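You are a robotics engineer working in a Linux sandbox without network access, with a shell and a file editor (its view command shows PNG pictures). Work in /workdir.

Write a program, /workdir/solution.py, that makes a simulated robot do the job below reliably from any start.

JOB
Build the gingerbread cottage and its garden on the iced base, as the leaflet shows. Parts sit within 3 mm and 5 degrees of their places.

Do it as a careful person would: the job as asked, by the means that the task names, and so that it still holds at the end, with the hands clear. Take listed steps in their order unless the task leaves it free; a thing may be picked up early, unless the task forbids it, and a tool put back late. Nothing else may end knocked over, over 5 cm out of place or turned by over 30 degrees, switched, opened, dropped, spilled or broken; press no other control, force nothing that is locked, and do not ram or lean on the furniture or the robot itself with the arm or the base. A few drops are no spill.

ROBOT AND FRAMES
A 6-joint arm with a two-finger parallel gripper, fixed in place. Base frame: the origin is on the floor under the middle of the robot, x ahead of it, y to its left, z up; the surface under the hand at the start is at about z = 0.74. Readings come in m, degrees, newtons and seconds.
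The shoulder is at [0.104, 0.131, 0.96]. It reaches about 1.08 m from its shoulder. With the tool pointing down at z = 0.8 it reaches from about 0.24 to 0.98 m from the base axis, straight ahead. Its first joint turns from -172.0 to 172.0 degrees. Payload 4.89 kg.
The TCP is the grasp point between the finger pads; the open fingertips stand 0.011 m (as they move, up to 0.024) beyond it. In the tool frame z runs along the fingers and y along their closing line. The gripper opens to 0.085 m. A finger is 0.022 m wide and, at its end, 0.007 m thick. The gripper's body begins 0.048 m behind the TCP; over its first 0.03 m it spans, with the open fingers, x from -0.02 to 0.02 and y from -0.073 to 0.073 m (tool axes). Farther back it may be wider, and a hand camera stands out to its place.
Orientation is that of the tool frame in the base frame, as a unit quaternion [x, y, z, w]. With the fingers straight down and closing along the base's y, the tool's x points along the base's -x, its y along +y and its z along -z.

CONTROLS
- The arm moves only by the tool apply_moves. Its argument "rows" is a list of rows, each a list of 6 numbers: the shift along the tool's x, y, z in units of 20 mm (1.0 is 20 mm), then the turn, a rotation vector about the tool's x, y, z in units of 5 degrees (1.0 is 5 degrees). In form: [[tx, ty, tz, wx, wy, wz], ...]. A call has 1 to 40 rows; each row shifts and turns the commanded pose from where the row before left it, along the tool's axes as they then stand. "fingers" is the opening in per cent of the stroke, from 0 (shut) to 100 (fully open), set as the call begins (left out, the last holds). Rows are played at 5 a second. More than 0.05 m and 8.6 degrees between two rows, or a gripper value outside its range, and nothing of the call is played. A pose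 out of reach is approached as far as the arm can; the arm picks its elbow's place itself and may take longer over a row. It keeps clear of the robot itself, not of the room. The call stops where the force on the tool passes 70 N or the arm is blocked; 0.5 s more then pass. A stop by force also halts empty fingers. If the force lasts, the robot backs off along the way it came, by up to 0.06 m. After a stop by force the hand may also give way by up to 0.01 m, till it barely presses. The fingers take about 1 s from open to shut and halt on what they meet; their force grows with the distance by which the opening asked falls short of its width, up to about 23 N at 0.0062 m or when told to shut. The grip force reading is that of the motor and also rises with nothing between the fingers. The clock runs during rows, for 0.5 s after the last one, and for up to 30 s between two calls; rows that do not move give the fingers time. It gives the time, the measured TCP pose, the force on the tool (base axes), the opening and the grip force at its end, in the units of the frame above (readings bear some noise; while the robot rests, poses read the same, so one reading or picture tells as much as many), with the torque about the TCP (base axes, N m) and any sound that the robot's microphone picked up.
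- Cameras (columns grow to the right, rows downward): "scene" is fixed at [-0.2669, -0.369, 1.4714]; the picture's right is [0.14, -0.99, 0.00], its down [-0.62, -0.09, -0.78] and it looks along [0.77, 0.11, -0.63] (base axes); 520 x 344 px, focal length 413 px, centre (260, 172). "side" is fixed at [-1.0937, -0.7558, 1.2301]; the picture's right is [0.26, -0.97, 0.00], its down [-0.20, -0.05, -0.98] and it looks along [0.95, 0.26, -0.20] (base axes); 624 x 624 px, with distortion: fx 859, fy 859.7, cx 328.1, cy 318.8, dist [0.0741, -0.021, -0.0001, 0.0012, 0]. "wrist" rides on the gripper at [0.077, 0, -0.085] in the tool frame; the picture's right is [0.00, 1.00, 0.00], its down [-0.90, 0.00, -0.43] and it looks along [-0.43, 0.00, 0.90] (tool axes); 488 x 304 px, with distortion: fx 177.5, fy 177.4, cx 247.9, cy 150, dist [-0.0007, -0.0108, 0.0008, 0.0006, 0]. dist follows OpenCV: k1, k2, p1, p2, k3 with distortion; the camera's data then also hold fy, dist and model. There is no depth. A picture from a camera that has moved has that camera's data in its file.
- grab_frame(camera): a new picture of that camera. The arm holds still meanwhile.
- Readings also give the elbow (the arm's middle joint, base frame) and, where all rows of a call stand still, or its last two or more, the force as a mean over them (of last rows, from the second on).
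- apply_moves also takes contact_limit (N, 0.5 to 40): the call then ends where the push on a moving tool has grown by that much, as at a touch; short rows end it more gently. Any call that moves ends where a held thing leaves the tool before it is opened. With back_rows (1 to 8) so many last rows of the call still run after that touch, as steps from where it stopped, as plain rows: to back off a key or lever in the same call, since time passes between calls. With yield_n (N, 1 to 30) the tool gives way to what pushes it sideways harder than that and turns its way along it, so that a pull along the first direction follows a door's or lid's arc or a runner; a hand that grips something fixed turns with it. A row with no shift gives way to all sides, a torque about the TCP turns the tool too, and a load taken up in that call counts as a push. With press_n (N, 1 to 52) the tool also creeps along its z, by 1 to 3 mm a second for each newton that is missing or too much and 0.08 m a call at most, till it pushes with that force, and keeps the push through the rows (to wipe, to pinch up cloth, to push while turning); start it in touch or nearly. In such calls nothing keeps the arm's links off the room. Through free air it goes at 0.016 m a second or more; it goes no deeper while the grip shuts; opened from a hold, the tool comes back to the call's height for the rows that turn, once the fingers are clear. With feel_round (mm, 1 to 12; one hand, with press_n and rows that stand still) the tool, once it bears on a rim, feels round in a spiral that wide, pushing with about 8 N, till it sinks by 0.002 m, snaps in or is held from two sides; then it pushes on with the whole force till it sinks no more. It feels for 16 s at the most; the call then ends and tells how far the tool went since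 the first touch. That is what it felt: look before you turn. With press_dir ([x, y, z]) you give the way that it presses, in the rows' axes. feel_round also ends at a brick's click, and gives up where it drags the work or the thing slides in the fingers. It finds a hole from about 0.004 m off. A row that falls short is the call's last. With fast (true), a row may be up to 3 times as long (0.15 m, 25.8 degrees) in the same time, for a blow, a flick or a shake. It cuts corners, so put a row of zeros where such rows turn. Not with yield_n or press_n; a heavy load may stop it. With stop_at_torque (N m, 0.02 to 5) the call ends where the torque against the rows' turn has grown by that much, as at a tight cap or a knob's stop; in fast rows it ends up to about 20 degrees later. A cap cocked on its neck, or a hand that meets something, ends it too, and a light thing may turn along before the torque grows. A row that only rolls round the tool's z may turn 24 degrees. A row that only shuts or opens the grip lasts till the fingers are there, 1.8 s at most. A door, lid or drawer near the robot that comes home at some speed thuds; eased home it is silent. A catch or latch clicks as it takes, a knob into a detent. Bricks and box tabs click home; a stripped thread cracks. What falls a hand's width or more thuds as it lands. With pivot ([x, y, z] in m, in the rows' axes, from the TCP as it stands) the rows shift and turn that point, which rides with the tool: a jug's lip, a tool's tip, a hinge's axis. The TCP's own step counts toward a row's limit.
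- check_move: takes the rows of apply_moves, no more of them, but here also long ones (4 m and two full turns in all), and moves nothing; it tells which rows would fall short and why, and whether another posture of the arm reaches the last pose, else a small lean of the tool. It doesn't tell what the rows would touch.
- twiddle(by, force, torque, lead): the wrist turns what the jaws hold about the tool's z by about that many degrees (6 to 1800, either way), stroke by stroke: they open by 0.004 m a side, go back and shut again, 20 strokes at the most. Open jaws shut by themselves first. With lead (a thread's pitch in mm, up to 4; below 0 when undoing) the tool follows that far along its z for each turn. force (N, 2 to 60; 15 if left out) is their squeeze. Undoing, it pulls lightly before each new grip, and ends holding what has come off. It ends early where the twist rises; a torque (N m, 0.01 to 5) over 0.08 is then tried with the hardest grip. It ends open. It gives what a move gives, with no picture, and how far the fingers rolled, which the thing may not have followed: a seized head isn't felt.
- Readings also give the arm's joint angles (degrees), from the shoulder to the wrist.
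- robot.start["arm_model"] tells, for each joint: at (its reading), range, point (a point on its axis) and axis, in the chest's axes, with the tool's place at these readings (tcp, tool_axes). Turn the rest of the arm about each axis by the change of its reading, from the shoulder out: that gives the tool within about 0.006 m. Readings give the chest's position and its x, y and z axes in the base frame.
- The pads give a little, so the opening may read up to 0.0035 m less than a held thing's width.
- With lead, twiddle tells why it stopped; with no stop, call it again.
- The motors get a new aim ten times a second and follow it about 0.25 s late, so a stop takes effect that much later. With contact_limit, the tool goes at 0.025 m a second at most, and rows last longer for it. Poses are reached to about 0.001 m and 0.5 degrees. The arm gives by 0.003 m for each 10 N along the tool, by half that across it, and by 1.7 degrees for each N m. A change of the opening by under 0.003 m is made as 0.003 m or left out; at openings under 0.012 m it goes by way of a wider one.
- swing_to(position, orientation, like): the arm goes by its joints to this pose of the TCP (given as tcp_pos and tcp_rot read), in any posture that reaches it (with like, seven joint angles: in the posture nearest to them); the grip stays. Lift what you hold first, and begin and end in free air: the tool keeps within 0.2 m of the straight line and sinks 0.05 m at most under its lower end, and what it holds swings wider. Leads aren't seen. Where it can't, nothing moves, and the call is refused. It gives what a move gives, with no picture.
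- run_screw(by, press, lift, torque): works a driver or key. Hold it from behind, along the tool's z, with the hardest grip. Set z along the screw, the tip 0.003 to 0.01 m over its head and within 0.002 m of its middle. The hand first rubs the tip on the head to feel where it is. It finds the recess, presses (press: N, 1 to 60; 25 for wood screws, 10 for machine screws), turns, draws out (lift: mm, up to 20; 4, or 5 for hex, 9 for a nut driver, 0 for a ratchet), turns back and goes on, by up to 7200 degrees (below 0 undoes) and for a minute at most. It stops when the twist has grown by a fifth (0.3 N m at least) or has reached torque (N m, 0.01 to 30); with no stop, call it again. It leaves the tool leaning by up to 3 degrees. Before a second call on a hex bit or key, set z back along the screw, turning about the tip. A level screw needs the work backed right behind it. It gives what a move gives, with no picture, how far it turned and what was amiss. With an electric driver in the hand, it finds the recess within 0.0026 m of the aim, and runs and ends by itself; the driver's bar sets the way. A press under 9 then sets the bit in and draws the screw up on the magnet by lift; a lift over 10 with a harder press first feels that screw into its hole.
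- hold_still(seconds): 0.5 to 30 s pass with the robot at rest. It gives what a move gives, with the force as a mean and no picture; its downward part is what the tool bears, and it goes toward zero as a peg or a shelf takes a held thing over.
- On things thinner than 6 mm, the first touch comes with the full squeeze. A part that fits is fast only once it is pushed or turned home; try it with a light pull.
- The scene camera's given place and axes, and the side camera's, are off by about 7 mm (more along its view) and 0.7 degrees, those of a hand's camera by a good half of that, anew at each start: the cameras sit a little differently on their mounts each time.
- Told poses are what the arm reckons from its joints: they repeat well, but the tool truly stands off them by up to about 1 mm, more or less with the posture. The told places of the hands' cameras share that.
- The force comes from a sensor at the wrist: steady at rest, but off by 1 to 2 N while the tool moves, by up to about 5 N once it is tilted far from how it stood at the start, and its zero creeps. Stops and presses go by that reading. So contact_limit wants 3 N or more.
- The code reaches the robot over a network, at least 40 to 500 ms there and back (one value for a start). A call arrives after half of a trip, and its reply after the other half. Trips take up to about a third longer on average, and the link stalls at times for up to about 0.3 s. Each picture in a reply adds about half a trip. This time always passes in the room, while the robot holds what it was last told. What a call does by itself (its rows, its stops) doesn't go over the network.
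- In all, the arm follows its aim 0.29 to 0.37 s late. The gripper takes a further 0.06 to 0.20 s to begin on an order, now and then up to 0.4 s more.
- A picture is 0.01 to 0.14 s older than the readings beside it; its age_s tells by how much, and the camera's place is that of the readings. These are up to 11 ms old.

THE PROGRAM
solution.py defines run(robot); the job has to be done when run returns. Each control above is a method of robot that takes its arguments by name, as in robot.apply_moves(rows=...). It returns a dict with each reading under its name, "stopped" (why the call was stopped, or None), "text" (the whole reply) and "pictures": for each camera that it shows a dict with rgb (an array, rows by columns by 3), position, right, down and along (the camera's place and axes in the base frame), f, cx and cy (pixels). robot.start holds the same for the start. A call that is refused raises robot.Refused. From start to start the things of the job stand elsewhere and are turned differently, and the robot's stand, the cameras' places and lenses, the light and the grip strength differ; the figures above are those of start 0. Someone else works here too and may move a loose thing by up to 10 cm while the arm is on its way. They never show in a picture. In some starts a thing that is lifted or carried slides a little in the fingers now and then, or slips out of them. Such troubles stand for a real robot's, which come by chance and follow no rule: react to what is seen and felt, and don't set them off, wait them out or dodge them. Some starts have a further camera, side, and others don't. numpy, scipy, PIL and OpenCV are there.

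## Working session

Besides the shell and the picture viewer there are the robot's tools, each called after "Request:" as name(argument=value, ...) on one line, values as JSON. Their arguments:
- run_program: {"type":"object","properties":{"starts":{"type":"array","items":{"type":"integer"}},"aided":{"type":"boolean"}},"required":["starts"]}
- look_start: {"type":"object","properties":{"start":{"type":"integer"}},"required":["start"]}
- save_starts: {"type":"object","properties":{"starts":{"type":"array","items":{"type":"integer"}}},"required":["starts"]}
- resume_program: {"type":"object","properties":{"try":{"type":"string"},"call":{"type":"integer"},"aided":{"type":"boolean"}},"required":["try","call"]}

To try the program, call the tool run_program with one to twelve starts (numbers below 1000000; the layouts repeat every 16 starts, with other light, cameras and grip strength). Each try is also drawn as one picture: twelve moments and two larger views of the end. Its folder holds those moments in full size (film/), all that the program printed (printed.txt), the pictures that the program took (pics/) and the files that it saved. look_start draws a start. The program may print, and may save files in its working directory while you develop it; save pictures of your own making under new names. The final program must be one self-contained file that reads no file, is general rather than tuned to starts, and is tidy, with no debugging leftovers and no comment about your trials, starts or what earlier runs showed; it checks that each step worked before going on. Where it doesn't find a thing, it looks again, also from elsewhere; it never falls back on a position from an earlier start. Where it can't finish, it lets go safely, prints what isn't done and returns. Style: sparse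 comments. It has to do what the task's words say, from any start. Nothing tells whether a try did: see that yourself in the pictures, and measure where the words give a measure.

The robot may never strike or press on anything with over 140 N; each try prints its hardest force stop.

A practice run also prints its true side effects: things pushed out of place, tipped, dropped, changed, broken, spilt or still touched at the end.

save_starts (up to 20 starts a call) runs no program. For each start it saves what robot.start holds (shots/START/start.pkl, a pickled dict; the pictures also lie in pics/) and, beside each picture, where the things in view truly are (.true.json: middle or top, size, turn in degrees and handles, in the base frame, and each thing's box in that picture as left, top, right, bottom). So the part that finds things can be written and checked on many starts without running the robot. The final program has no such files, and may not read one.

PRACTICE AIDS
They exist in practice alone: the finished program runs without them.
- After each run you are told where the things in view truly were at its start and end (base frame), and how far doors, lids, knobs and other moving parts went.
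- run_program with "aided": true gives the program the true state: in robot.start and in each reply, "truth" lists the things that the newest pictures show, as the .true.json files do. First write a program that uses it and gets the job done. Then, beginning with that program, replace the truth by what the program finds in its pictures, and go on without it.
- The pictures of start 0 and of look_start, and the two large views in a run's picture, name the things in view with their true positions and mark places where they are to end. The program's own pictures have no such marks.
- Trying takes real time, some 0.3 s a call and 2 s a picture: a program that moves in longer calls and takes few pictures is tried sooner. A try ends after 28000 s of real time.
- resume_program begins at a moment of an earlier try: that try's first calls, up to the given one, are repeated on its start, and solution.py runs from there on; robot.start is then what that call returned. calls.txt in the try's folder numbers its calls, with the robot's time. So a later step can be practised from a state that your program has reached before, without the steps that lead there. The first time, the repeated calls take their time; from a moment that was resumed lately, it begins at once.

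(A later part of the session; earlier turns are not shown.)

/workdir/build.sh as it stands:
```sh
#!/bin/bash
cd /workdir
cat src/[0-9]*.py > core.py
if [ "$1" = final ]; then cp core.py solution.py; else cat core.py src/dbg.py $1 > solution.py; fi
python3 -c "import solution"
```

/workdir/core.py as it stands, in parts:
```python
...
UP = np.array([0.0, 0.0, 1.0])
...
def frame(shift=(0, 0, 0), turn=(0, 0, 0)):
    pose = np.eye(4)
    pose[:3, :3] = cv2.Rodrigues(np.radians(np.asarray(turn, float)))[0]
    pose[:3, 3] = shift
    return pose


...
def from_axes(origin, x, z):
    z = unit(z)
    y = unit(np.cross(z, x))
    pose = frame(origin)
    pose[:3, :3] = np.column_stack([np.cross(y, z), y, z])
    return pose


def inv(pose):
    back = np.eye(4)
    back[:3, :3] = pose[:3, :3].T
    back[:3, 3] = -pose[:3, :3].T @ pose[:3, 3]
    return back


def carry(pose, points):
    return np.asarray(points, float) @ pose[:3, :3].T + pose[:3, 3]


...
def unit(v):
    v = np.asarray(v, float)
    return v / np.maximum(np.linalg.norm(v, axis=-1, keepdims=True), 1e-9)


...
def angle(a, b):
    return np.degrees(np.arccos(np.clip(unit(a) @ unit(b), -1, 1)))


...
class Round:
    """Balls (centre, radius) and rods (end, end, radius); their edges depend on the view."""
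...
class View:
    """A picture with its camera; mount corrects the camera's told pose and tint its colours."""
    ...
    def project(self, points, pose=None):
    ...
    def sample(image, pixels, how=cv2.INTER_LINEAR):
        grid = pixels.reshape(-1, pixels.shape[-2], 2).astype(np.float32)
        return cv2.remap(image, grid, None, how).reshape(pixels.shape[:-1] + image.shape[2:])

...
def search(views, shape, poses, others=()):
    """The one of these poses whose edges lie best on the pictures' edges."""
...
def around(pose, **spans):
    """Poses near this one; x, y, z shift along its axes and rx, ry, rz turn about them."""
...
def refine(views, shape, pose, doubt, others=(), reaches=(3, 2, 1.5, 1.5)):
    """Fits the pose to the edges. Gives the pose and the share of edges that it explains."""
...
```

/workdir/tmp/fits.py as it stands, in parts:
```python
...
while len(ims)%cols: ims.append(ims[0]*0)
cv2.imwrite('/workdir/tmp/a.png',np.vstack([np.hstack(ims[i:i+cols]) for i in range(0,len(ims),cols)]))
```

```bash
cd /workdir && ./build.sh && cat > tmp/tip.py <<'E'
import sys; sys.path.insert(0,'/workdir')
from core import *
import pickle
L=pickle.load(open('runs/020_start7/log.pkl','rb'))
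b=L['fits'][-1][6]
for vs,name,before,after,share,pts,_ in L['fits']:
    if name=='BALL':
        views=[View(*L['views'][n]) for n in vs]
        out=[]
        for r in (13.5,14,14.25,14.5,15):
            p,s=refine(views,Round(balls=[((0,0,0),r)]),after,(3,3,3,0,0,0))
            out.append('%.2f z%.1f'%(s,(inv(b)@p)[2,3]))
        print(vs,out)
def tip_search(view,pose):
    poses=around(pose,rx=(10,0.33),ry=(14,0.33))
    axis=poses[:,None,:3,2]; centre=poses[:,None,:3,3]
    side=unit(np.cross(axis,centre-view.eye)); 
    down=unit(np.cross(side,centre-63.5*axis-view.eye)); down*=np.sign((down*-axis).sum(-1,keepdims=True))
    along=np.arange(-62,-44,2.0)[:,None]
    turn=np.radians(np.arange(-60,61,20))[:,None]
    out=np.concatenate([np.repeat(side,len(along),1),np.repeat(-side,len(along),1),np.cos(turn)*down+np.sin(turn)*side],1)
    core=np.concatenate([centre+along*axis]*2+[np.repeat(centre-63.5*axis,len(turn),1)],1)
    grey=np.log(view.rgb.mean(2)+20)
    inner,outer=(view.sample(grey,view.project(core+k*out)) for k in (1.7,3.3))
    d=np.clip(outer-inner,-0.15,0.15); n=len(along)
    parts=np.stack([d[:,:n].mean(1),d[:,n:2*n].mean(1),d[:,2*n:].mean(1)],1)
    sc=np.sqrt(abs(parts)).sum(1)
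    return poses[sc.argmax()],parts[sc.argmax()]
ims=[]
for k in (55,59,63,70,77,78,89,96,97,98,99,100,101):
    v=View(*L['views'][k]); pose=v.tool@L['held'][k][1]
    ball=from_axes(pose[:3,3],v.tool[:3,0],v.tool[:3,2])
    B=Round(balls=[((0,0,0),14.2)])
    p=search([v],B,around(ball,x=(10,0.5),z=(10,2)))
    p,s=refine([v],B,p,(2,0.5,2,0,0,0))
    pose=frame(p[:3,3]-pose[:3,3])@pose
    q,parts=tip_search(v,pose)
    t=[t for t in L['truth'][k] if 'lolli' in t['name']][0]
    print(k,'ball share %.2f'%s,np.round((inv(ball)@p)[:3,3],1),'tilt %.1f true %d'%(angle(q[:3,2],UP),t['tilt']),'true-est centre',np.round(carry(inv(b),np.array(t['centre'])*1000)-carry(inv(b)@q,(0,0,-25.5)),1),np.round(parts,2))
    c=v.project(carry(q,[(0,0,-40)]))[0]
    im=cv2.getRectSubPix(L['views'][k][0]['rgb'],(50,120),tuple(c))[:,:,::-1]; im=cv2.resize(im,None,fx=5,fy=5,interpolation=cv2.INTER_CUBIC)
    for u in (v.project(carry(q,[(0,0,-63.5),(0,0,-50),(0,0,-20)]))-c+(25,60))*5: cv2.circle(im,tuple(u.astype(int).tolist()),2,(0,255,0),-1)
    ims.append(im)
ims.append(ims[0]*0)
cv2.imwrite('tmp/a.png',np.vstack([np.hstack(ims[:7]),np.hstack(ims[7:])]))
E
python3 tmp/tip.py
```

```text
[52, 53] ['0.51 z15.5', '0.81 z15.9', '0.88 z15.3', '0.83 z14.9', '0.68 z13.5']
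[67, 68] ['0.46 z34.0', '0.82 z35.0', '0.79 z34.3', '0.90 z33.7', '0.78 z32.7']
[74, 75] ['0.55 z33.9', '0.96 z34.4', '1.00 z33.8', '0.96 z33.3', '0.62 z32.3']
[82, 83] ['0.47 z31.9', '0.93 z35.0', '1.00 z34.2', '1.00 z33.7', '0.55 z32.5']
[86, 87] ['0.46 z14.1', '0.89 z15.7', '0.90 z15.3', '0.93 z14.5', '0.76 z13.3']
[93, 94] ['0.51 z34.3', '0.95 z34.5', '0.98 z34.0', '0.96 z33.5', '0.61 z32.6']
55 ball share 0.68 [ 1.6 -0.1 -4.1] tilt 14.5 true 5 true-est centre [ 1.1  2.4 -0.5] [0.15 0.14 0.13]
59 ball share 0.72 [-0.4  0.  -0.2] tilt 17.0 true 2 true-est centre [ 6.9  1.9 -0.9] [-0.11  0.15  0.15]
63 ball share 0.73 [ 0.5 -0.1 -0.1] tilt 1.2 true 1 true-est centre [-0.2 -0.7  0.4] [0.02 0.08 0.14]
70 ball share 0.76 [ 2.2 -0.1 -2.1] tilt 15.4 true 2 true-est centre [ 2.3  3.  -0.3] [-0.12  0.15  0.14]
77 ball share 0.65 [-0.5  0.2 -0.2] tilt 6.9 true 6 true-est centre [ 0.7 -0.2  0. ] [0.15 0.15 0.15]
78 ball share 0.69 [-5.7  0.   5.9] tilt 14.4 true 10 true-est centre [-12.9   0.8   0.1] [0.12 0.11 0.15]
89 ball share 0.57 [ 3.1 -0.1 -4.3] tilt 16.0 true 5 true-est centre [-0.1  2.2 -0.8] [-0.14  0.15  0.14]
96 ball share 0.71 [ 3.3 -0.1 -4.2] tilt 13.8 true 9 true-est centre [ 4.6  3.5 -0.6] [-0.12  0.15  0.15]
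97 ball share 0.67 [-7.  -0.   9.6] tilt 8.1 true 9 true-est centre [12.7  1.1  3.6] [ 0.15  0.14 -0.09]
98 ball share 0.70 [-4.5  0.   7.9] tilt 14.7 true 5 true-est centre [7.4 0.4 1.7] [0.12 0.13 0.15]
99 ball share 0.64 [-5.1  0.1  7.8] tilt 14.6 true 4 true-est centre [ 6.2 -0.1  1.4] [0.1  0.12 0.14]
100 ball share 0.58 [-6.1 -0.   7.8] tilt 14.1 true 3 true-est centre [ 5.1 -0.3  0.7] [0.05 0.1  0.11]
101 ball share 0.45 [ 2.9 -0.  -8. ] tilt 14.0 true 17 true-est centre [ 6.9  0.8 -0.1] [-0.14  0.1   0.15]
```

View /workdir/tmp/a.png

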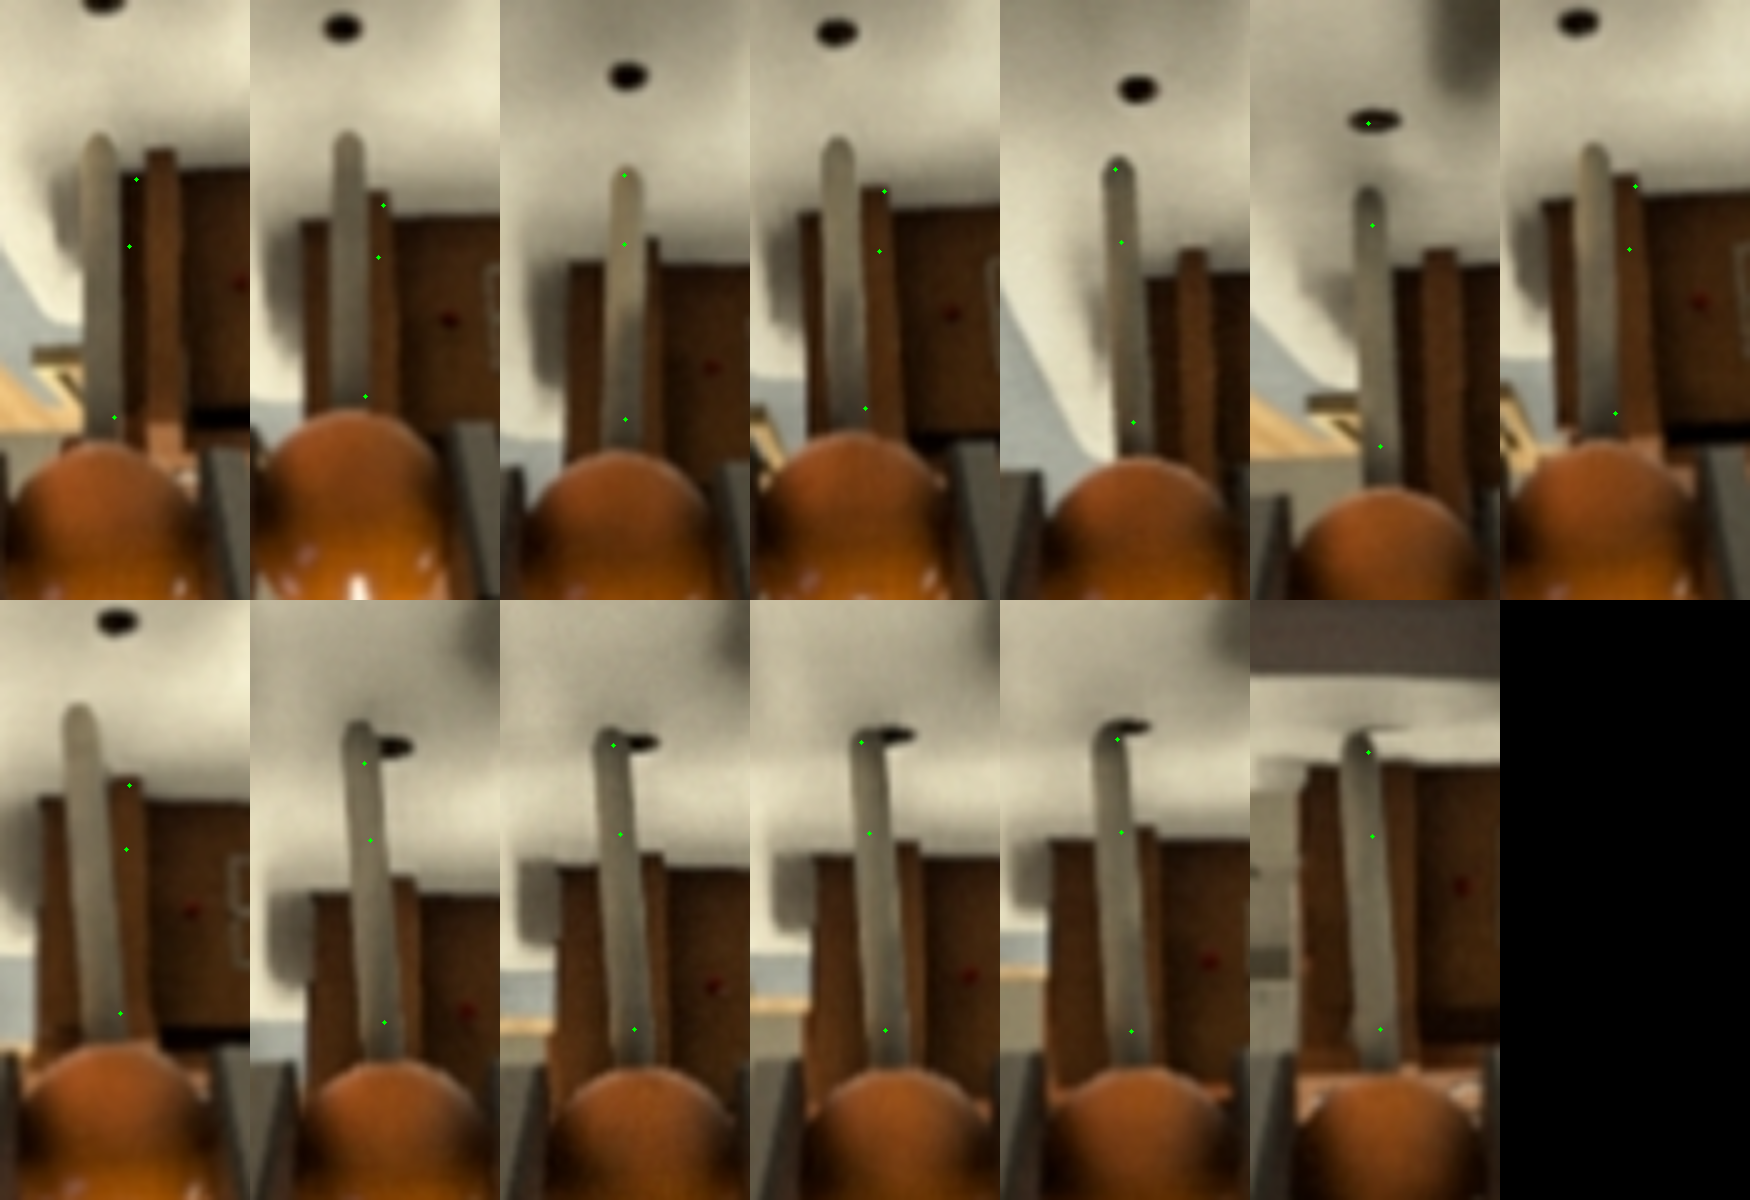

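```bash
cd /workdir && wc -l src/* && cat src/10_geometry.py src/20_vision.py
```

```text
  255 src/10_geometry.py
  319 src/20_vision.py
  149 src/30_arm.py
  226 src/40_bench.py
  465 src/50_parts.py
   97 src/dbg.py
 1511 total
"""Builds the gingerbread cottage and its garden. Lengths are in mm, angles in degrees.

The board frame has its origin on the board under the middle of the iced base, x toward the
garden, y toward the back of the cottage and z up.
"""
import itertools

import cv2
import numpy as np
from scipy.optimize import least_squares
from scipy.spatial.transform import Rotation

UP = np.array([0.0, 0.0, 1.0])


class Trouble(Exception):
    """A step did not work."""


class Slipped(Trouble):
    """The held part has left the fingers."""


# ---------------------------------------------------------------- poses

def frame(shift=(0, 0, 0), turn=(0, 0, 0)):
    pose = np.eye(4)
    pose[:3, :3] = cv2.Rodrigues(np.radians(np.asarray(turn, float)))[0]
    pose[:3, 3] = shift
    return pose


def yawed(shift, yaw):
    return frame(shift, (0, 0, yaw))


def from_axes(origin, x, z):
    z = unit(z)
    y = unit(np.cross(z, x))
    pose = frame(origin)
    pose[:3, :3] = np.column_stack([np.cross(y, z), y, z])
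    return pose


def inv(pose):
    back = np.eye(4)
    back[:3, :3] = pose[:3, :3].T
    back[:3, 3] = -pose[:3, :3].T @ pose[:3, 3]
    return back


def carry(pose, points):
    return np.asarray(points, float) @ pose[:3, :3].T + pose[:3, 3]


def turn_of(pose):
    return Rotation.from_matrix(pose[:3, :3]).as_rotvec(degrees=True)


def raised(pose, height):
    return frame(UP * height) @ pose


def unit(v):
    v = np.asarray(v, float)
    return v / np.maximum(np.linalg.norm(v, axis=-1, keepdims=True), 1e-9)


def gap(a, b):
    """Distance and angle between two poses."""
    return np.linalg.norm(a[:3, 3] - b[:3, 3]), np.linalg.norm(turn_of(inv(a) @ b))


def angle(a, b):
    return np.degrees(np.arccos(np.clip(unit(a) @ unit(b), -1, 1)))


def span(reach, step):
    count = int(round(reach / step))
    return np.arange(-count, count + 1) * step


# ---------------------------------------------------------------- shapes

def line(a, b, spacing=2.0, inset=1.0):
    """Rows of point and tangent along a straight edge."""
    a, b = np.asarray(a, float), np.asarray(b, float)
    length = np.linalg.norm(b - a)
    if length < 3 * inset:
        return np.zeros((0, 6))
    at = np.linspace(inset, length - inset, max(2, int(length / spacing)))
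    way = (b - a) / length
    return np.column_stack([a + at[:, None] * way, np.tile(way, (len(at), 1))])


def ring(centre, axis, radius, count):
    basis = from_axes(centre, np.roll(axis, 1) + (0.3, 0.5, 0.1), axis)[:3, :3]
    turn = np.linspace(0, 2 * np.pi, count, endpoint=False)
    out = np.column_stack([np.cos(turn), np.sin(turn), 0 * turn]) @ basis.T
    return np.column_stack([centre + radius * out, np.cross(basis[:, 2], out)])


class Prism:
    """An outline in x and z, drawn out along y."""
    GRAIN = 0.25

    def __init__(self, outline, half):
        self.outline, self.half = np.array(outline, float), half
        low, high = self.outline.min(0), self.outline.max(0)
        self.low, self.high = np.array([low[0], -half, low[1]]), np.array([high[0], half, high[1]])
        self.middle = (self.low + self.high) / 2
        self.corner = low - 2
        filled = np.zeros(((high - low + 4) / self.GRAIN).astype(int)[::-1] + 1, np.uint8)
        cv2.fillPoly(filled, [np.round((self.outline - self.corner) / self.GRAIN).astype(np.int32)], 1)
        self.inside = cv2.erode(filled, np.ones((3, 3), np.uint8)) > 0
        self.outside = cv2.distanceTransform(1 - filled, cv2.DIST_L2, 5) * self.GRAIN
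        rims = []
        for before, here, after in zip(np.roll(self.outline, 1, 0), self.outline, np.roll(self.outline, -1, 0)):
            rims += [line((here[0], y, here[1]), (after[0], y, after[1])) for y in (-half, half)]
            if unit(here - before) @ unit(after - here) < 0.6:
                rims.append(line((here[0], -half, here[1]), (here[0], half, here[1]), min(2.0, half / 5)))
        self.rims = np.vstack(rims)

    def edges(self, eye):
        return self.rims[~self.hides(self.rims[:, :3], eye)]

    def face(self, spacing):
        """Evenly spread points of the middle plane."""
        xs, zs = (self.middle[k] + span(self.high[k] - self.middle[k] - spacing / 2, spacing) for k in (0, 2))
        points = np.array([(x, 0, z) for x in xs for z in zs])
        return points[self.inside[self.cell(points)]]

    def cell(self, points):
        index = np.round((points[..., ::2] - self.corner) / self.GRAIN).astype(int)
        index = np.clip(index, 0, np.array(self.inside.shape[::-1]) - 1)
        return index[..., 1], index[..., 0]

    def hides(self, points, eye):
        ray = eye - points
        ray = np.where(abs(ray) < 1e-6, 1e-6, ray)
        ends = np.stack([(self.low + 0.02 - points) / ray, (self.high - 0.02 - points) / ray])
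        enter, leave = np.maximum(ends.min(0).max(1), 0), np.minimum(ends.max(0).min(1), 1)
        at = enter[:, None] + (leave - enter)[:, None] * np.linspace(0, 1, 40)
        samples = points[:, None] + at[..., None] * ray[:, None]
        return (leave > enter) & self.inside[self.cell(samples)].any(1)

    def distance(self, points):
        near = np.clip(points, self.low, self.high)
        return np.hypot(np.linalg.norm(points - near, axis=-1), self.outside[self.cell(near)])


def box(half_x, half_y, bottom, top):
    return Prism([(-half_x, bottom), (half_x, bottom), (half_x, top), (-half_x, top)], half_y)


def biscuit(right_half):
    return Prism(right_half + [(-x, z) for x, z in right_half[::-1] if x], 3.5)


class Round:
    """Balls (centre, radius) and rods (end, end, radius); their edges depend on the view."""

    def __init__(self, balls=(), rods=()):
        self.balls = [(np.array(c, float), r) for c, r in balls]
        self.rods = [(np.array(a, float), np.array(b, float), r) for a, b, r in rods]

    def edges(self, eye):
        rims = []
        for centre, radius in self.balls:
            sine = radius / np.linalg.norm(eye - centre)
            way = unit(eye - centre)
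            rims.append(ring(centre + way * radius * sine, way, radius * np.sqrt(1 - sine ** 2), 48))
        for a, b, radius in self.rods:
            way = unit(b - a)
            out = eye - a - way * ((eye - a) @ way)
            sine = radius / max(np.linalg.norm(out), radius)
            side = np.cross(way, unit(out)) * np.sqrt(1 - sine ** 2)
            for sign in (-1, 1):
                offset = radius * (unit(out) * sine + sign * side)
                rims.append(line(a + offset, b + offset))
            rims += [ring(end, way, radius, 20) for end in (a, b)]
        rims = np.vstack(rims)
        return rims[~self.hides(rims[:, :3], eye)]

    def distance(self, points):
        apart = [np.linalg.norm(points - centre, axis=-1) - radius for centre, radius in self.balls]
        for a, b, radius in self.rods:
            way, length = unit(b - a), np.linalg.norm(b - a)
            along = (points - a) @ way
            across = np.linalg.norm(points - a - along[..., None] * way, axis=-1)
            apart.append(np.maximum(across - radius, abs(along - length / 2) - length / 2))
        return np.min(apart, axis=0)

    def hides(self, points, eye):
        samples = points[:, None] + unit(eye - points)[:, None] * np.arange(0.5, 90, 1.5)[:, None]
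        return (self.distance(samples) < -0.2).any(1)


class Group:
    """A shape with attachments that hide things and take up room, but show no edges."""

    def __init__(self, main, *others):
        self.main, self.all = main, (main, *others)

    def edges(self, eye):
        rims = self.main.edges(eye)
        return rims[~self.hides(rims[:, :3], eye)]

    def hides(self, points, eye):
        return np.any([shape.hides(points, eye) for shape in self.all], axis=0)

    def distance(self, points):
        return np.min([shape.distance(points) for shape in self.all], axis=0)


class Icing:
    """The edges of the base's white top; the white lies to the left of each tangent."""
    bright_left = True

    def __init__(self):
        rims = [line((-105, -95, ICING), (105, -95, ICING), 5), line((125, -75, ICING), (125, 75, ICING), 5),
                line((105, 95, ICING), (-105, 95, ICING), 5), line((-125, 75, ICING), (-125, -75, ICING), 5)]
        for cut in CUTS:
            cut = np.column_stack([cut, np.full(len(cut), ICING)])
            rims += [line(a, b, 3, 2) for a, b in zip(cut, np.roll(cut, -1, 0))]
        self.rims = np.vstack(rims + [ring(np.array([*HOLE, ICING]), -UP, 3.4, 12)])

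    def edges(self, eye):
        return self.rims


TABLE = 740.0
BOARD_THICKNESS = 10.0
ICING = 18.0
SLOT_FLOOR = 8.0
HOUSE = np.array([-30.0, 5.0])
TREE = np.array([78.0, -35.0])
HOLE = np.array([82.0, 52.0])
CROSS_ARM = np.array([(-4.2, 4.2), (-4.2, 18.7), (4.2, 18.7)])
CUTS = [HOUSE + (x, 0) + np.array([(-4.2, -58.7), (-4.2, 58.7), (4.2, 58.7), (4.2, -58.7)]) for x in (-42, 42)]
CUTS.append(TREE + np.vstack([CROSS_ARM @ yawed((0, 0, 0), 90 * k)[:2, :2] for k in range(4)]))

BASE_TOP = Icing()
WALL = biscuit([(58, 0), (58, 66), (46.2, 66), (44.2, 64), (44.2, 36), (35.8, 36), (35.8, 64), (33.8, 66)])
GABLE = biscuit([(37.8, 0), (37.8, 28), (46.2, 28), (46.2, 0), (60, 0), (60, 52), (70.5, 62.5), (63.5, 69.5),
                 (56, 62), (0, 118)])
TREE_SIDE = [(18, 0), (18, 12), (32, 12), (20, 38), (27, 38), (14.5, 60), (20, 60)]
NOTCHED_TREE = biscuit(TREE_SIDE + [(11.5, 82), (6.2, 82), (4.2, 80), (4.2, 40)])
POINTED_TREE = biscuit([(4.2, 42), (4.2, 0)] + TREE_SIDE + [(0, 104)])
GUMDROP = np.array([0.0, 0.0, 17.0])
ROOF = Group(box(38, 62, 0, 6), Round(balls=[(GUMDROP, 9)], rods=[((0, 0, 6), GUMDROP, 9)]))
STICK = Round(rods=[((0, -60, 0), (0, 60, 0), 6)])
BALL = Round(balls=[((0, 0, 0), 15)])
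TIP = np.array([0.0, 0.0, -66.0])
LOLLIPOP = Round(balls=[((0, 0, 0), 15), (TIP + 1.2 * UP, 1.2)], rods=[((0, 0, -14), (0, 0, -61), 2.5)])


# ---------------------------------------------------------------- the hand

def fingertip(opening):
    """How far the fingertips stand beyond the TCP."""
    return np.sqrt(57.5 ** 2 - (opening / 2 - 5.7) ** 2) - 33.0


def finger_hulls(opening):
    """Corner points of the fingers' convex pieces, in the tool frame."""
    tip, inner = fingertip(opening), opening / 2
    pieces = [[(11, inner, tip), (11, inner + 8, tip), (11, inner, tip - 38), (11, inner + 16, tip - 30)],
              [(14, inner + 1, tip - 38), (14, inner + 16, tip - 28), (14, inner + 33, tip - 48),
               (14, inner + 1, tip - 50)],
              [(20, inner + 3, tip - 48), (20, inner + 32, tip - 48), (20, 72, -70), (20, 7, -75)]]
    hulls = [np.array([(sx * x, side * y, z) for x, y, z in piece for sx in (-1, 1)])
             for piece in pieces for side in (-1, 1)]
    return hulls + [np.array(list(itertools.product((-20, 20), (-30, 30), (-48, -75))))]


# ---------------------------------------------------------------- pictures

class View:
    """A picture with its camera; mount corrects the camera's told pose and tint its colours."""

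    def __init__(self, picture, mount=np.eye(4), tool=None, opening=None, tint=1.0):
        axes = Rotation.from_matrix(np.column_stack([picture[k] for k in ('right', 'down', 'along')]))
        self.told = frame(np.array(picture['position']) * 1000, axes.as_rotvec(degrees=True))
        self.pose, self.tool = self.told @ mount, tool
        self.focal = np.array([picture['f'], picture.get('fy', picture['f'])])
        self.centre = np.array([picture['cx'], picture['cy']]) - 0.5
        self.dist = np.array(picture.get('dist', np.zeros(5)), float)
        self.rgb = (picture['rgb'] * tint).astype(np.float32)
        soft = cv2.GaussianBlur(self.rgb, (0, 0), 0.5)
        self.level = cv2.GaussianBlur(self.rgb.mean(2), (0, 0), 2.5) + 25
        self.slopes = [cv2.Scharr(soft, cv2.CV_32F, *way) / 32 for way in ((1, 0), (0, 1))]
        self.free = np.zeros(self.rgb.shape[:2], np.uint8)
        self.free[3:-3, 3:-3] = 1
        if tool is not None:
            for hull in finger_hulls(opening):
                pixels = np.round(self.project(carry(tool, hull))).astype(np.int32)
                cv2.fillConvexPoly(self.free, cv2.convexHull(pixels), 0)
            self.free = cv2.erode(self.free, np.ones((5, 5), np.uint8))

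    @property
    def eye(self):
        return self.pose[:3, 3]

    def project(self, points, pose=None):
        local = carry(inv(self.pose if pose is None else pose), points)
        depth = np.maximum(local[..., 2], 1.0)
        x, y = local[..., 0] / depth, local[..., 1] / depth
        k1, k2, p1, p2, k3 = self.dist
        r2 = np.minimum(x * x + y * y, 3.6)
        radial = 1 + r2 * (k1 + r2 * (k2 + r2 * k3))
        bent = np.stack([x * radial + 2 * p1 * x * y + p2 * (r2 + 2 * x * x),
                         y * radial + p1 * (r2 + 2 * y * y) + 2 * p2 * x * y], -1)
        return np.clip(bent * self.focal + self.centre, -5000, 5000)

    def ray(self, pixel):
        matrix = np.array([[self.focal[0], 0, self.centre[0]], [0, self.focal[1], self.centre[1]], [0, 0, 1]])
        x, y = cv2.undistortPoints(np.array([[pixel]], float), matrix, self.dist)[0, 0]
        return unit(self.pose[:3, :3] @ (x, y, 1))

    def at_height(self, pixel, height):
        ray = self.ray(pixel)
        return self.eye + ray * (height - self.eye[2]) / min(ray[2], -0.05)

    @staticmethod
    def sample(image, pixels, how=cv2.INTER_LINEAR):
        grid = pixels.reshape(-1, pixels.shape[-2], 2).astype(np.float32)
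        return cv2.remap(image, grid, None, how).reshape(pixels.shape[:-1] + image.shape[2:])

    def shows(self, pixels):
        return self.sample(self.free, pixels, cv2.INTER_NEAREST) > 0

    def colours(self, points):
        """Colours at these points, and where they are in plain view."""
        pixels = self.project(points)
        return self.sample(self.rgb, pixels), self.shows(pixels)

    def contrast(self, pixels, normals, signed=False, how=cv2.INTER_LINEAR):
        """Colour change across an edge; signed, it counts only a rise of brightness."""
        change = sum(self.sample(self.slopes[k], pixels, how) * normals[..., k, None] for k in (0, 1))
        return np.maximum(change[..., 1], 0) if signed else np.sqrt((change ** 2).mean(-1))

    def visible_edges(self, shape, pose, others):
        rims = shape.edges(carry(inv(pose), self.eye))
        points = carry(pose, rims[:, :3])
        if not len(points):
            return rims
        keep = self.shows(self.project(points))
        for other, where in others:
            back = inv(where)
            keep &= ~other.hides(carry(back, points), carry(back, self.eye))
        return rims[keep]

    def outline(self, points, tangents):
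        """Pixels of edge points and the normals there, to the left of the tangents."""
        pixels = self.project(points)
        way = unit(self.project(points + 0.1 * tangents) - pixels)
        return pixels, way[..., ::-1] * (1, -1)

    def match(self, shape, pose, others, reach):
        """Model points, with the nearest clear edge in the picture for each."""
        rims = self.visible_edges(shape, pose, others)
        if not len(rims):
            return np.zeros((0, 3)), np.zeros((0, 2)), np.zeros((0, 2)), np.zeros(0)
        pixels, normals = self.outline(carry(pose, rims[:, :3]), rims[:, 3:] @ pose[:3, :3].T)
        offsets = span(reach + 0.25, 0.25)
        profile = self.contrast(pixels[:, None] + offsets[:, None] * normals[:, None], normals[:, None],
                                getattr(shape, 'bright_left', False), cv2.INTER_CUBIC)
        left, middle, right = profile[:, :-2], profile[:, 1:-1], profile[:, 2:]
        peaks = middle * (middle > left) * (middle >= right)
        best = (peaks * np.exp(-(offsets[1:-1] / reach) ** 2)).argmax(1)
        left, middle, right, peak = (a[np.arange(len(best)), best] for a in (left, middle, right, peaks))
        offset = offsets[1 + best] + 0.125 * (right - left) / np.maximum(2 * middle - left - right, 1e-3) * (peak > 0)
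        strength = peak / self.sample(self.level, pixels)
        return rims[:, :3], pixels + offset[:, None] * normals, normals, np.clip((strength - 0.015) / 0.06, 0, 1)


def search(views, shape, poses, others=()):
    """The one of these poses whose edges lie best on the pictures' edges."""
    poses = np.array(poses)
    middle = poses[len(poses) // 2]
    score = np.zeros(len(poses))
    for view in views:
        rims = view.visible_edges(shape, middle, others)
        rims = rims[::max(1, len(rims) // 200)]
        for first in range(0, len(poses) if len(rims) else 0, 2000):
            turns = poses[first:first + 2000, :3, :3].transpose(0, 2, 1)
            points = rims[:, :3] @ turns + poses[first:first + 2000, None, :3, 3]
            pixels, normals = view.outline(points, rims[:, 3:] @ turns)
            strength = view.contrast(pixels, normals, getattr(shape, 'bright_left', False))
            strength = strength / (view.sample(view.level, pixels) + 1) * view.shows(pixels)
            score[first:first + 2000] += (strength / (strength + 0.06)).sum(1)
    return poses[score.argmax()]


def around(pose, **spans):
    """Poses near this one; x, y, z shift along its axes and rx, ry, rz turn about them."""
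    steps = [span(*spans[key]) if key in spans else [0.0] for key in ('x', 'y', 'z', 'rx', 'ry', 'rz')]
    steps = np.array(list(itertools.product(*steps)))
    moves = np.tile(np.eye(4), (len(steps), 1, 1))
    moves[:, :3, 3] = steps[:, :3]
    moves[:, :3, :3] = Rotation.from_rotvec(steps[:, 3:], degrees=True).as_matrix()
    return pose @ moves


def refine(views, shape, pose, doubt, others=(), reaches=(3, 2, 1.5, 1.5)):
    """Fits the pose to the edges. Gives the pose and the share of edges that it explains."""
    doubt = np.array(doubt, float)
    free = doubt > 0
    values = np.zeros(free.sum())

    def moved(values):
        step = np.zeros(6)
        step[free] = values
        return pose @ frame(step[:3], step[3:])

    for reach in reaches:
        matches = [view.match(shape, moved(values), others, reach) for view in views]
        weight = np.concatenate([m[3] for m in matches])
        if weight.sum() < 8:
            return pose, 0.0

        def misses(values):
            now = moved(values)
            return np.concatenate([((view.project(carry(now, points)) - found) * normals).sum(1)
                                   for view, (points, found, normals, _) in zip(views, matches)])

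        for _ in range(4):
            miss = misses(values)
            slope = np.column_stack([(misses(values + step) - miss) / 0.01 for step in 0.01 * np.eye(len(values))])
            trust = weight / (1 + (miss / (0.25 * reach)) ** 2) ** 2
            normal = slope.T @ (slope * trust[:, None]) + np.diag(doubt[free] ** -2)
            values = values - np.linalg.solve(normal, slope.T @ (trust * miss) + values * doubt[free] ** -2)
    return moved(values), float(np.mean((weight > 0.2) & (abs(misses(values)) < 0.8)))


def spot_base(view, height, centre, reach, grain):
    """Matches the base's pattern in the picture as seen from above. Gives a score and the board's pose."""
    grid = np.stack(np.meshgrid(span(reach, grain), span(reach, grain)), -1) + centre
    colours, seen = view.colours(np.dstack([grid, np.full(grid.shape[:2], height + ICING)]))
    if seen.sum() < 100:
        return -1.0, None
    white = np.log(colours.min(2) + 20)
    white[~seen] = np.median(white[seen])
    pattern = np.full((341, 341), -0.5, np.float32)
    cv2.rectangle(pattern, (170 - 105, 170 - 75), (170 + 105, 170 + 75), 0.0, 40)
    cv2.rectangle(pattern, (170 - 105, 170 - 75), (170 + 105, 170 + 75), 0.0, -1)
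    cv2.fillPoly(pattern, [np.round(cut + 170).astype(np.int32) for cut in CUTS], -1.2)
    pattern = cv2.GaussianBlur(pattern, (0, 0), grain / 2)
    used = np.zeros_like(pattern)
    used[170 - 110:170 + 111, 170 - 140:170 + 141] = 1
    steps = span(180, grain)
    local = np.stack(np.meshgrid(steps, steps), -1)
    best = (-1.0, None)
    for yaw in range(0, 360, 3):
        pixels = local @ yawed((0, 0, 0), yaw)[:2, :2] + 170
        scores = cv2.matchTemplate(white, View.sample(pattern, pixels), cv2.TM_CCOEFF_NORMED,
                                   mask=View.sample(used, pixels, cv2.INTER_NEAREST))
        scores[~(abs(scores) <= 1)] = -1
        row, column = np.unravel_index(scores.argmax(), scores.shape)
        if scores[row, column] > best[0]:
            place = grid[row + len(steps) // 2, column + len(steps) // 2]
            best = (float(scores[row, column]), yawed((*place, height), yaw))
    return best


def is_red(rgb):
    red, green, blue = np.moveaxis(rgb + 4, -1, 0)
    return (red > 1.9 * green) & (blue > 0.72 * green) & (red > 60)


def is_orange(rgb):
    red, green, blue = np.moveaxis(rgb + 4, -1, 0)
    return (blue < 0.3 * red) & (green > 0.36 * red) & (green < 0.8 * red) & (red > 0.55 * np.percentile(red, 70))


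def is_brown(rgb):
    red, green, blue = np.moveaxis(rgb + 4, -1, 0)
    return (green > 0.36 * red) & (green < 0.7 * red) & (blue < 0.8 * green) & (blue < 0.5 * red)


def is_green(rgb):
    red, green, blue = np.moveaxis(rgb + 4, -1, 0)
    return (green > 1.25 * red) & (green > 1.4 * blue)


def patch(view, test, known):
    """A picture that is 1 where the colour shows, -1 where it doesn't, and 0 on the fingers and known parts."""
    mask = cv2.morphologyEx(test(view.rgb).astype(np.uint8), cv2.MORPH_CLOSE, np.ones((3, 3), np.uint8))
    covered = 1 - view.free
    for shape, pose in known:
        rims = shape.edges(carry(inv(pose), view.eye))
        if len(rims):
            pixels = np.round(view.project(carry(pose, rims[:, :3]))).astype(np.int32)
            cv2.fillConvexPoly(covered, cv2.convexHull(pixels), 1)
    return (2 * mask.astype(np.float32) - 1) * (1 - cv2.dilate(covered, np.ones((5, 5), np.uint8)))


def best_covers(views, patches, shape, point):
    """Poses near the point in which a biscuit covers the most of its colour, by a narrowing random search."""
    random = np.random.default_rng(0)
    face = shape.face(6.0) - shape.middle

    def moves(count, shift, turn):
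        poses = np.tile(np.eye(4), (count, 1, 1))
        poses[:, :3, 3] = random.normal(0, shift, (count, 3))
        poses[:, :3, :3] = Rotation.from_rotvec(random.normal(0, turn, (count, 3)), degrees=True).as_matrix()
        return poses

    def rate(poses, blur):
        points = face[::1 + int(blur)] @ poses[..., :3, :3].swapaxes(-1, -2) + poses[..., None, :3, 3]
        score = 0
        for view, mask in zip(views, patches):
            facing = abs((unit(view.eye - poses[..., :3, 3]) * poses[..., :3, 1]).sum(-1)) + 0.1
            score = score + facing * view.sample(cv2.GaussianBlur(mask, (0, 0), blur), view.project(points)).mean(-1)
        return score

    rests = np.array([yawed(point, yaw) @ frame(turn=(lean, 0, 0)) for yaw in range(0, 180, 5) for lean in (-90, 0, 90)])
    poses = np.vstack([rests @ moves(len(rests), 12, 10) for _ in range(30)])
    poses = poses[np.argsort(-rate(poses, 3))[:24]]
    for size in (10, 8, 6, 5, 4, 3, 2, 2, 1, 1):
        trials = np.concatenate([poses[:, None], poses[:, None] @ moves(60, 0.6 * size, size)], 1)
        scores = rate(trials, 0.3 * size + 0.4)
        poses = trials[np.arange(len(poses)), scores.argmax(1)]
    return poses[np.argsort(-scores.max(1))[:6]] @ frame(-shape.middle)


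def whitest(views, poses):
    """The one of these poses of the lollipop whose stick is most white beside its surroundings."""
    along = np.arange(-62, -18, 2.0)[:, None]
    score = np.zeros(len(poses))
    for view in views:
        middle = poses[:, None, :3, 3] + along * poses[:, None, :3, 2]
        aside = 5.5 * unit(np.cross(poses[:, None, :3, 2], middle - view.eye))
        (on, seen), (left, _), (right, _) = (view.colours(middle + k * aside) for k in (0, -1, 1))
        lead = np.log((on.min(2) + 20) / (np.maximum(left.min(2), right.min(2)) + 20))
        score += (np.clip(lead, -0.1, 0.2) * seen).sum(1)
    return poses[score.argmax()]


def blobs(view, test, height, radius):
    """Places at this height of round patches of a colour that are about this large."""
    mask = cv2.morphologyEx(test(view.rgb).astype(np.uint8), cv2.MORPH_CLOSE, np.ones((3, 3), np.uint8))
    found = []
    for contour in cv2.findContours(mask, cv2.RETR_EXTERNAL, cv2.CHAIN_APPROX_NONE)[0]:
        pixel, sides, _ = cv2.minAreaRect(contour)
        point = view.at_height(pixel, height)
        across = 2 * radius * view.focal[0] / carry(inv(view.pose), point)[2]
        if 0.45 * across < min(sides) + 1 < 1.5 * across and max(sides) < 2.5 * across:
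            found.append(point)
    return found


def crossing(eyes, points):
    """The point nearest to the lines from these eyes through these points."""
    across = [np.eye(3) - np.outer(unit(point - eye), unit(point - eye)) for eye, point in zip(eyes, points)]
    return np.linalg.solve(sum(across), sum(matrix @ eye for matrix, eye in zip(across, eyes)))


def calibrate(views, boards, start):
    """The camera's mount and the board's pose that explain all views; boards holds each view's own fit."""
    matches = [view.match(BASE_TOP, board, (), 2) for view, board in zip(views, boards)]

    def unpack(values):
        return frame(values[:3], values[3:6]), start @ yawed(values[6:9], values[9])

    def misses(values):
        mount, board = unpack(values)
        return np.concatenate([((view.project(carry(board, points), view.told @ mount) - found) * normals).sum(1)
                               * weight for view, (points, found, normals, weight) in zip(views, matches)])

    rough = least_squares(misses, np.zeros(10), loss='soft_l1', f_scale=0.5)
    fine = least_squares(misses, rough.x, loss='cauchy', f_scale=0.3)
    return (*unpack(fine.x), float(np.median(abs(fine.fun))))
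```

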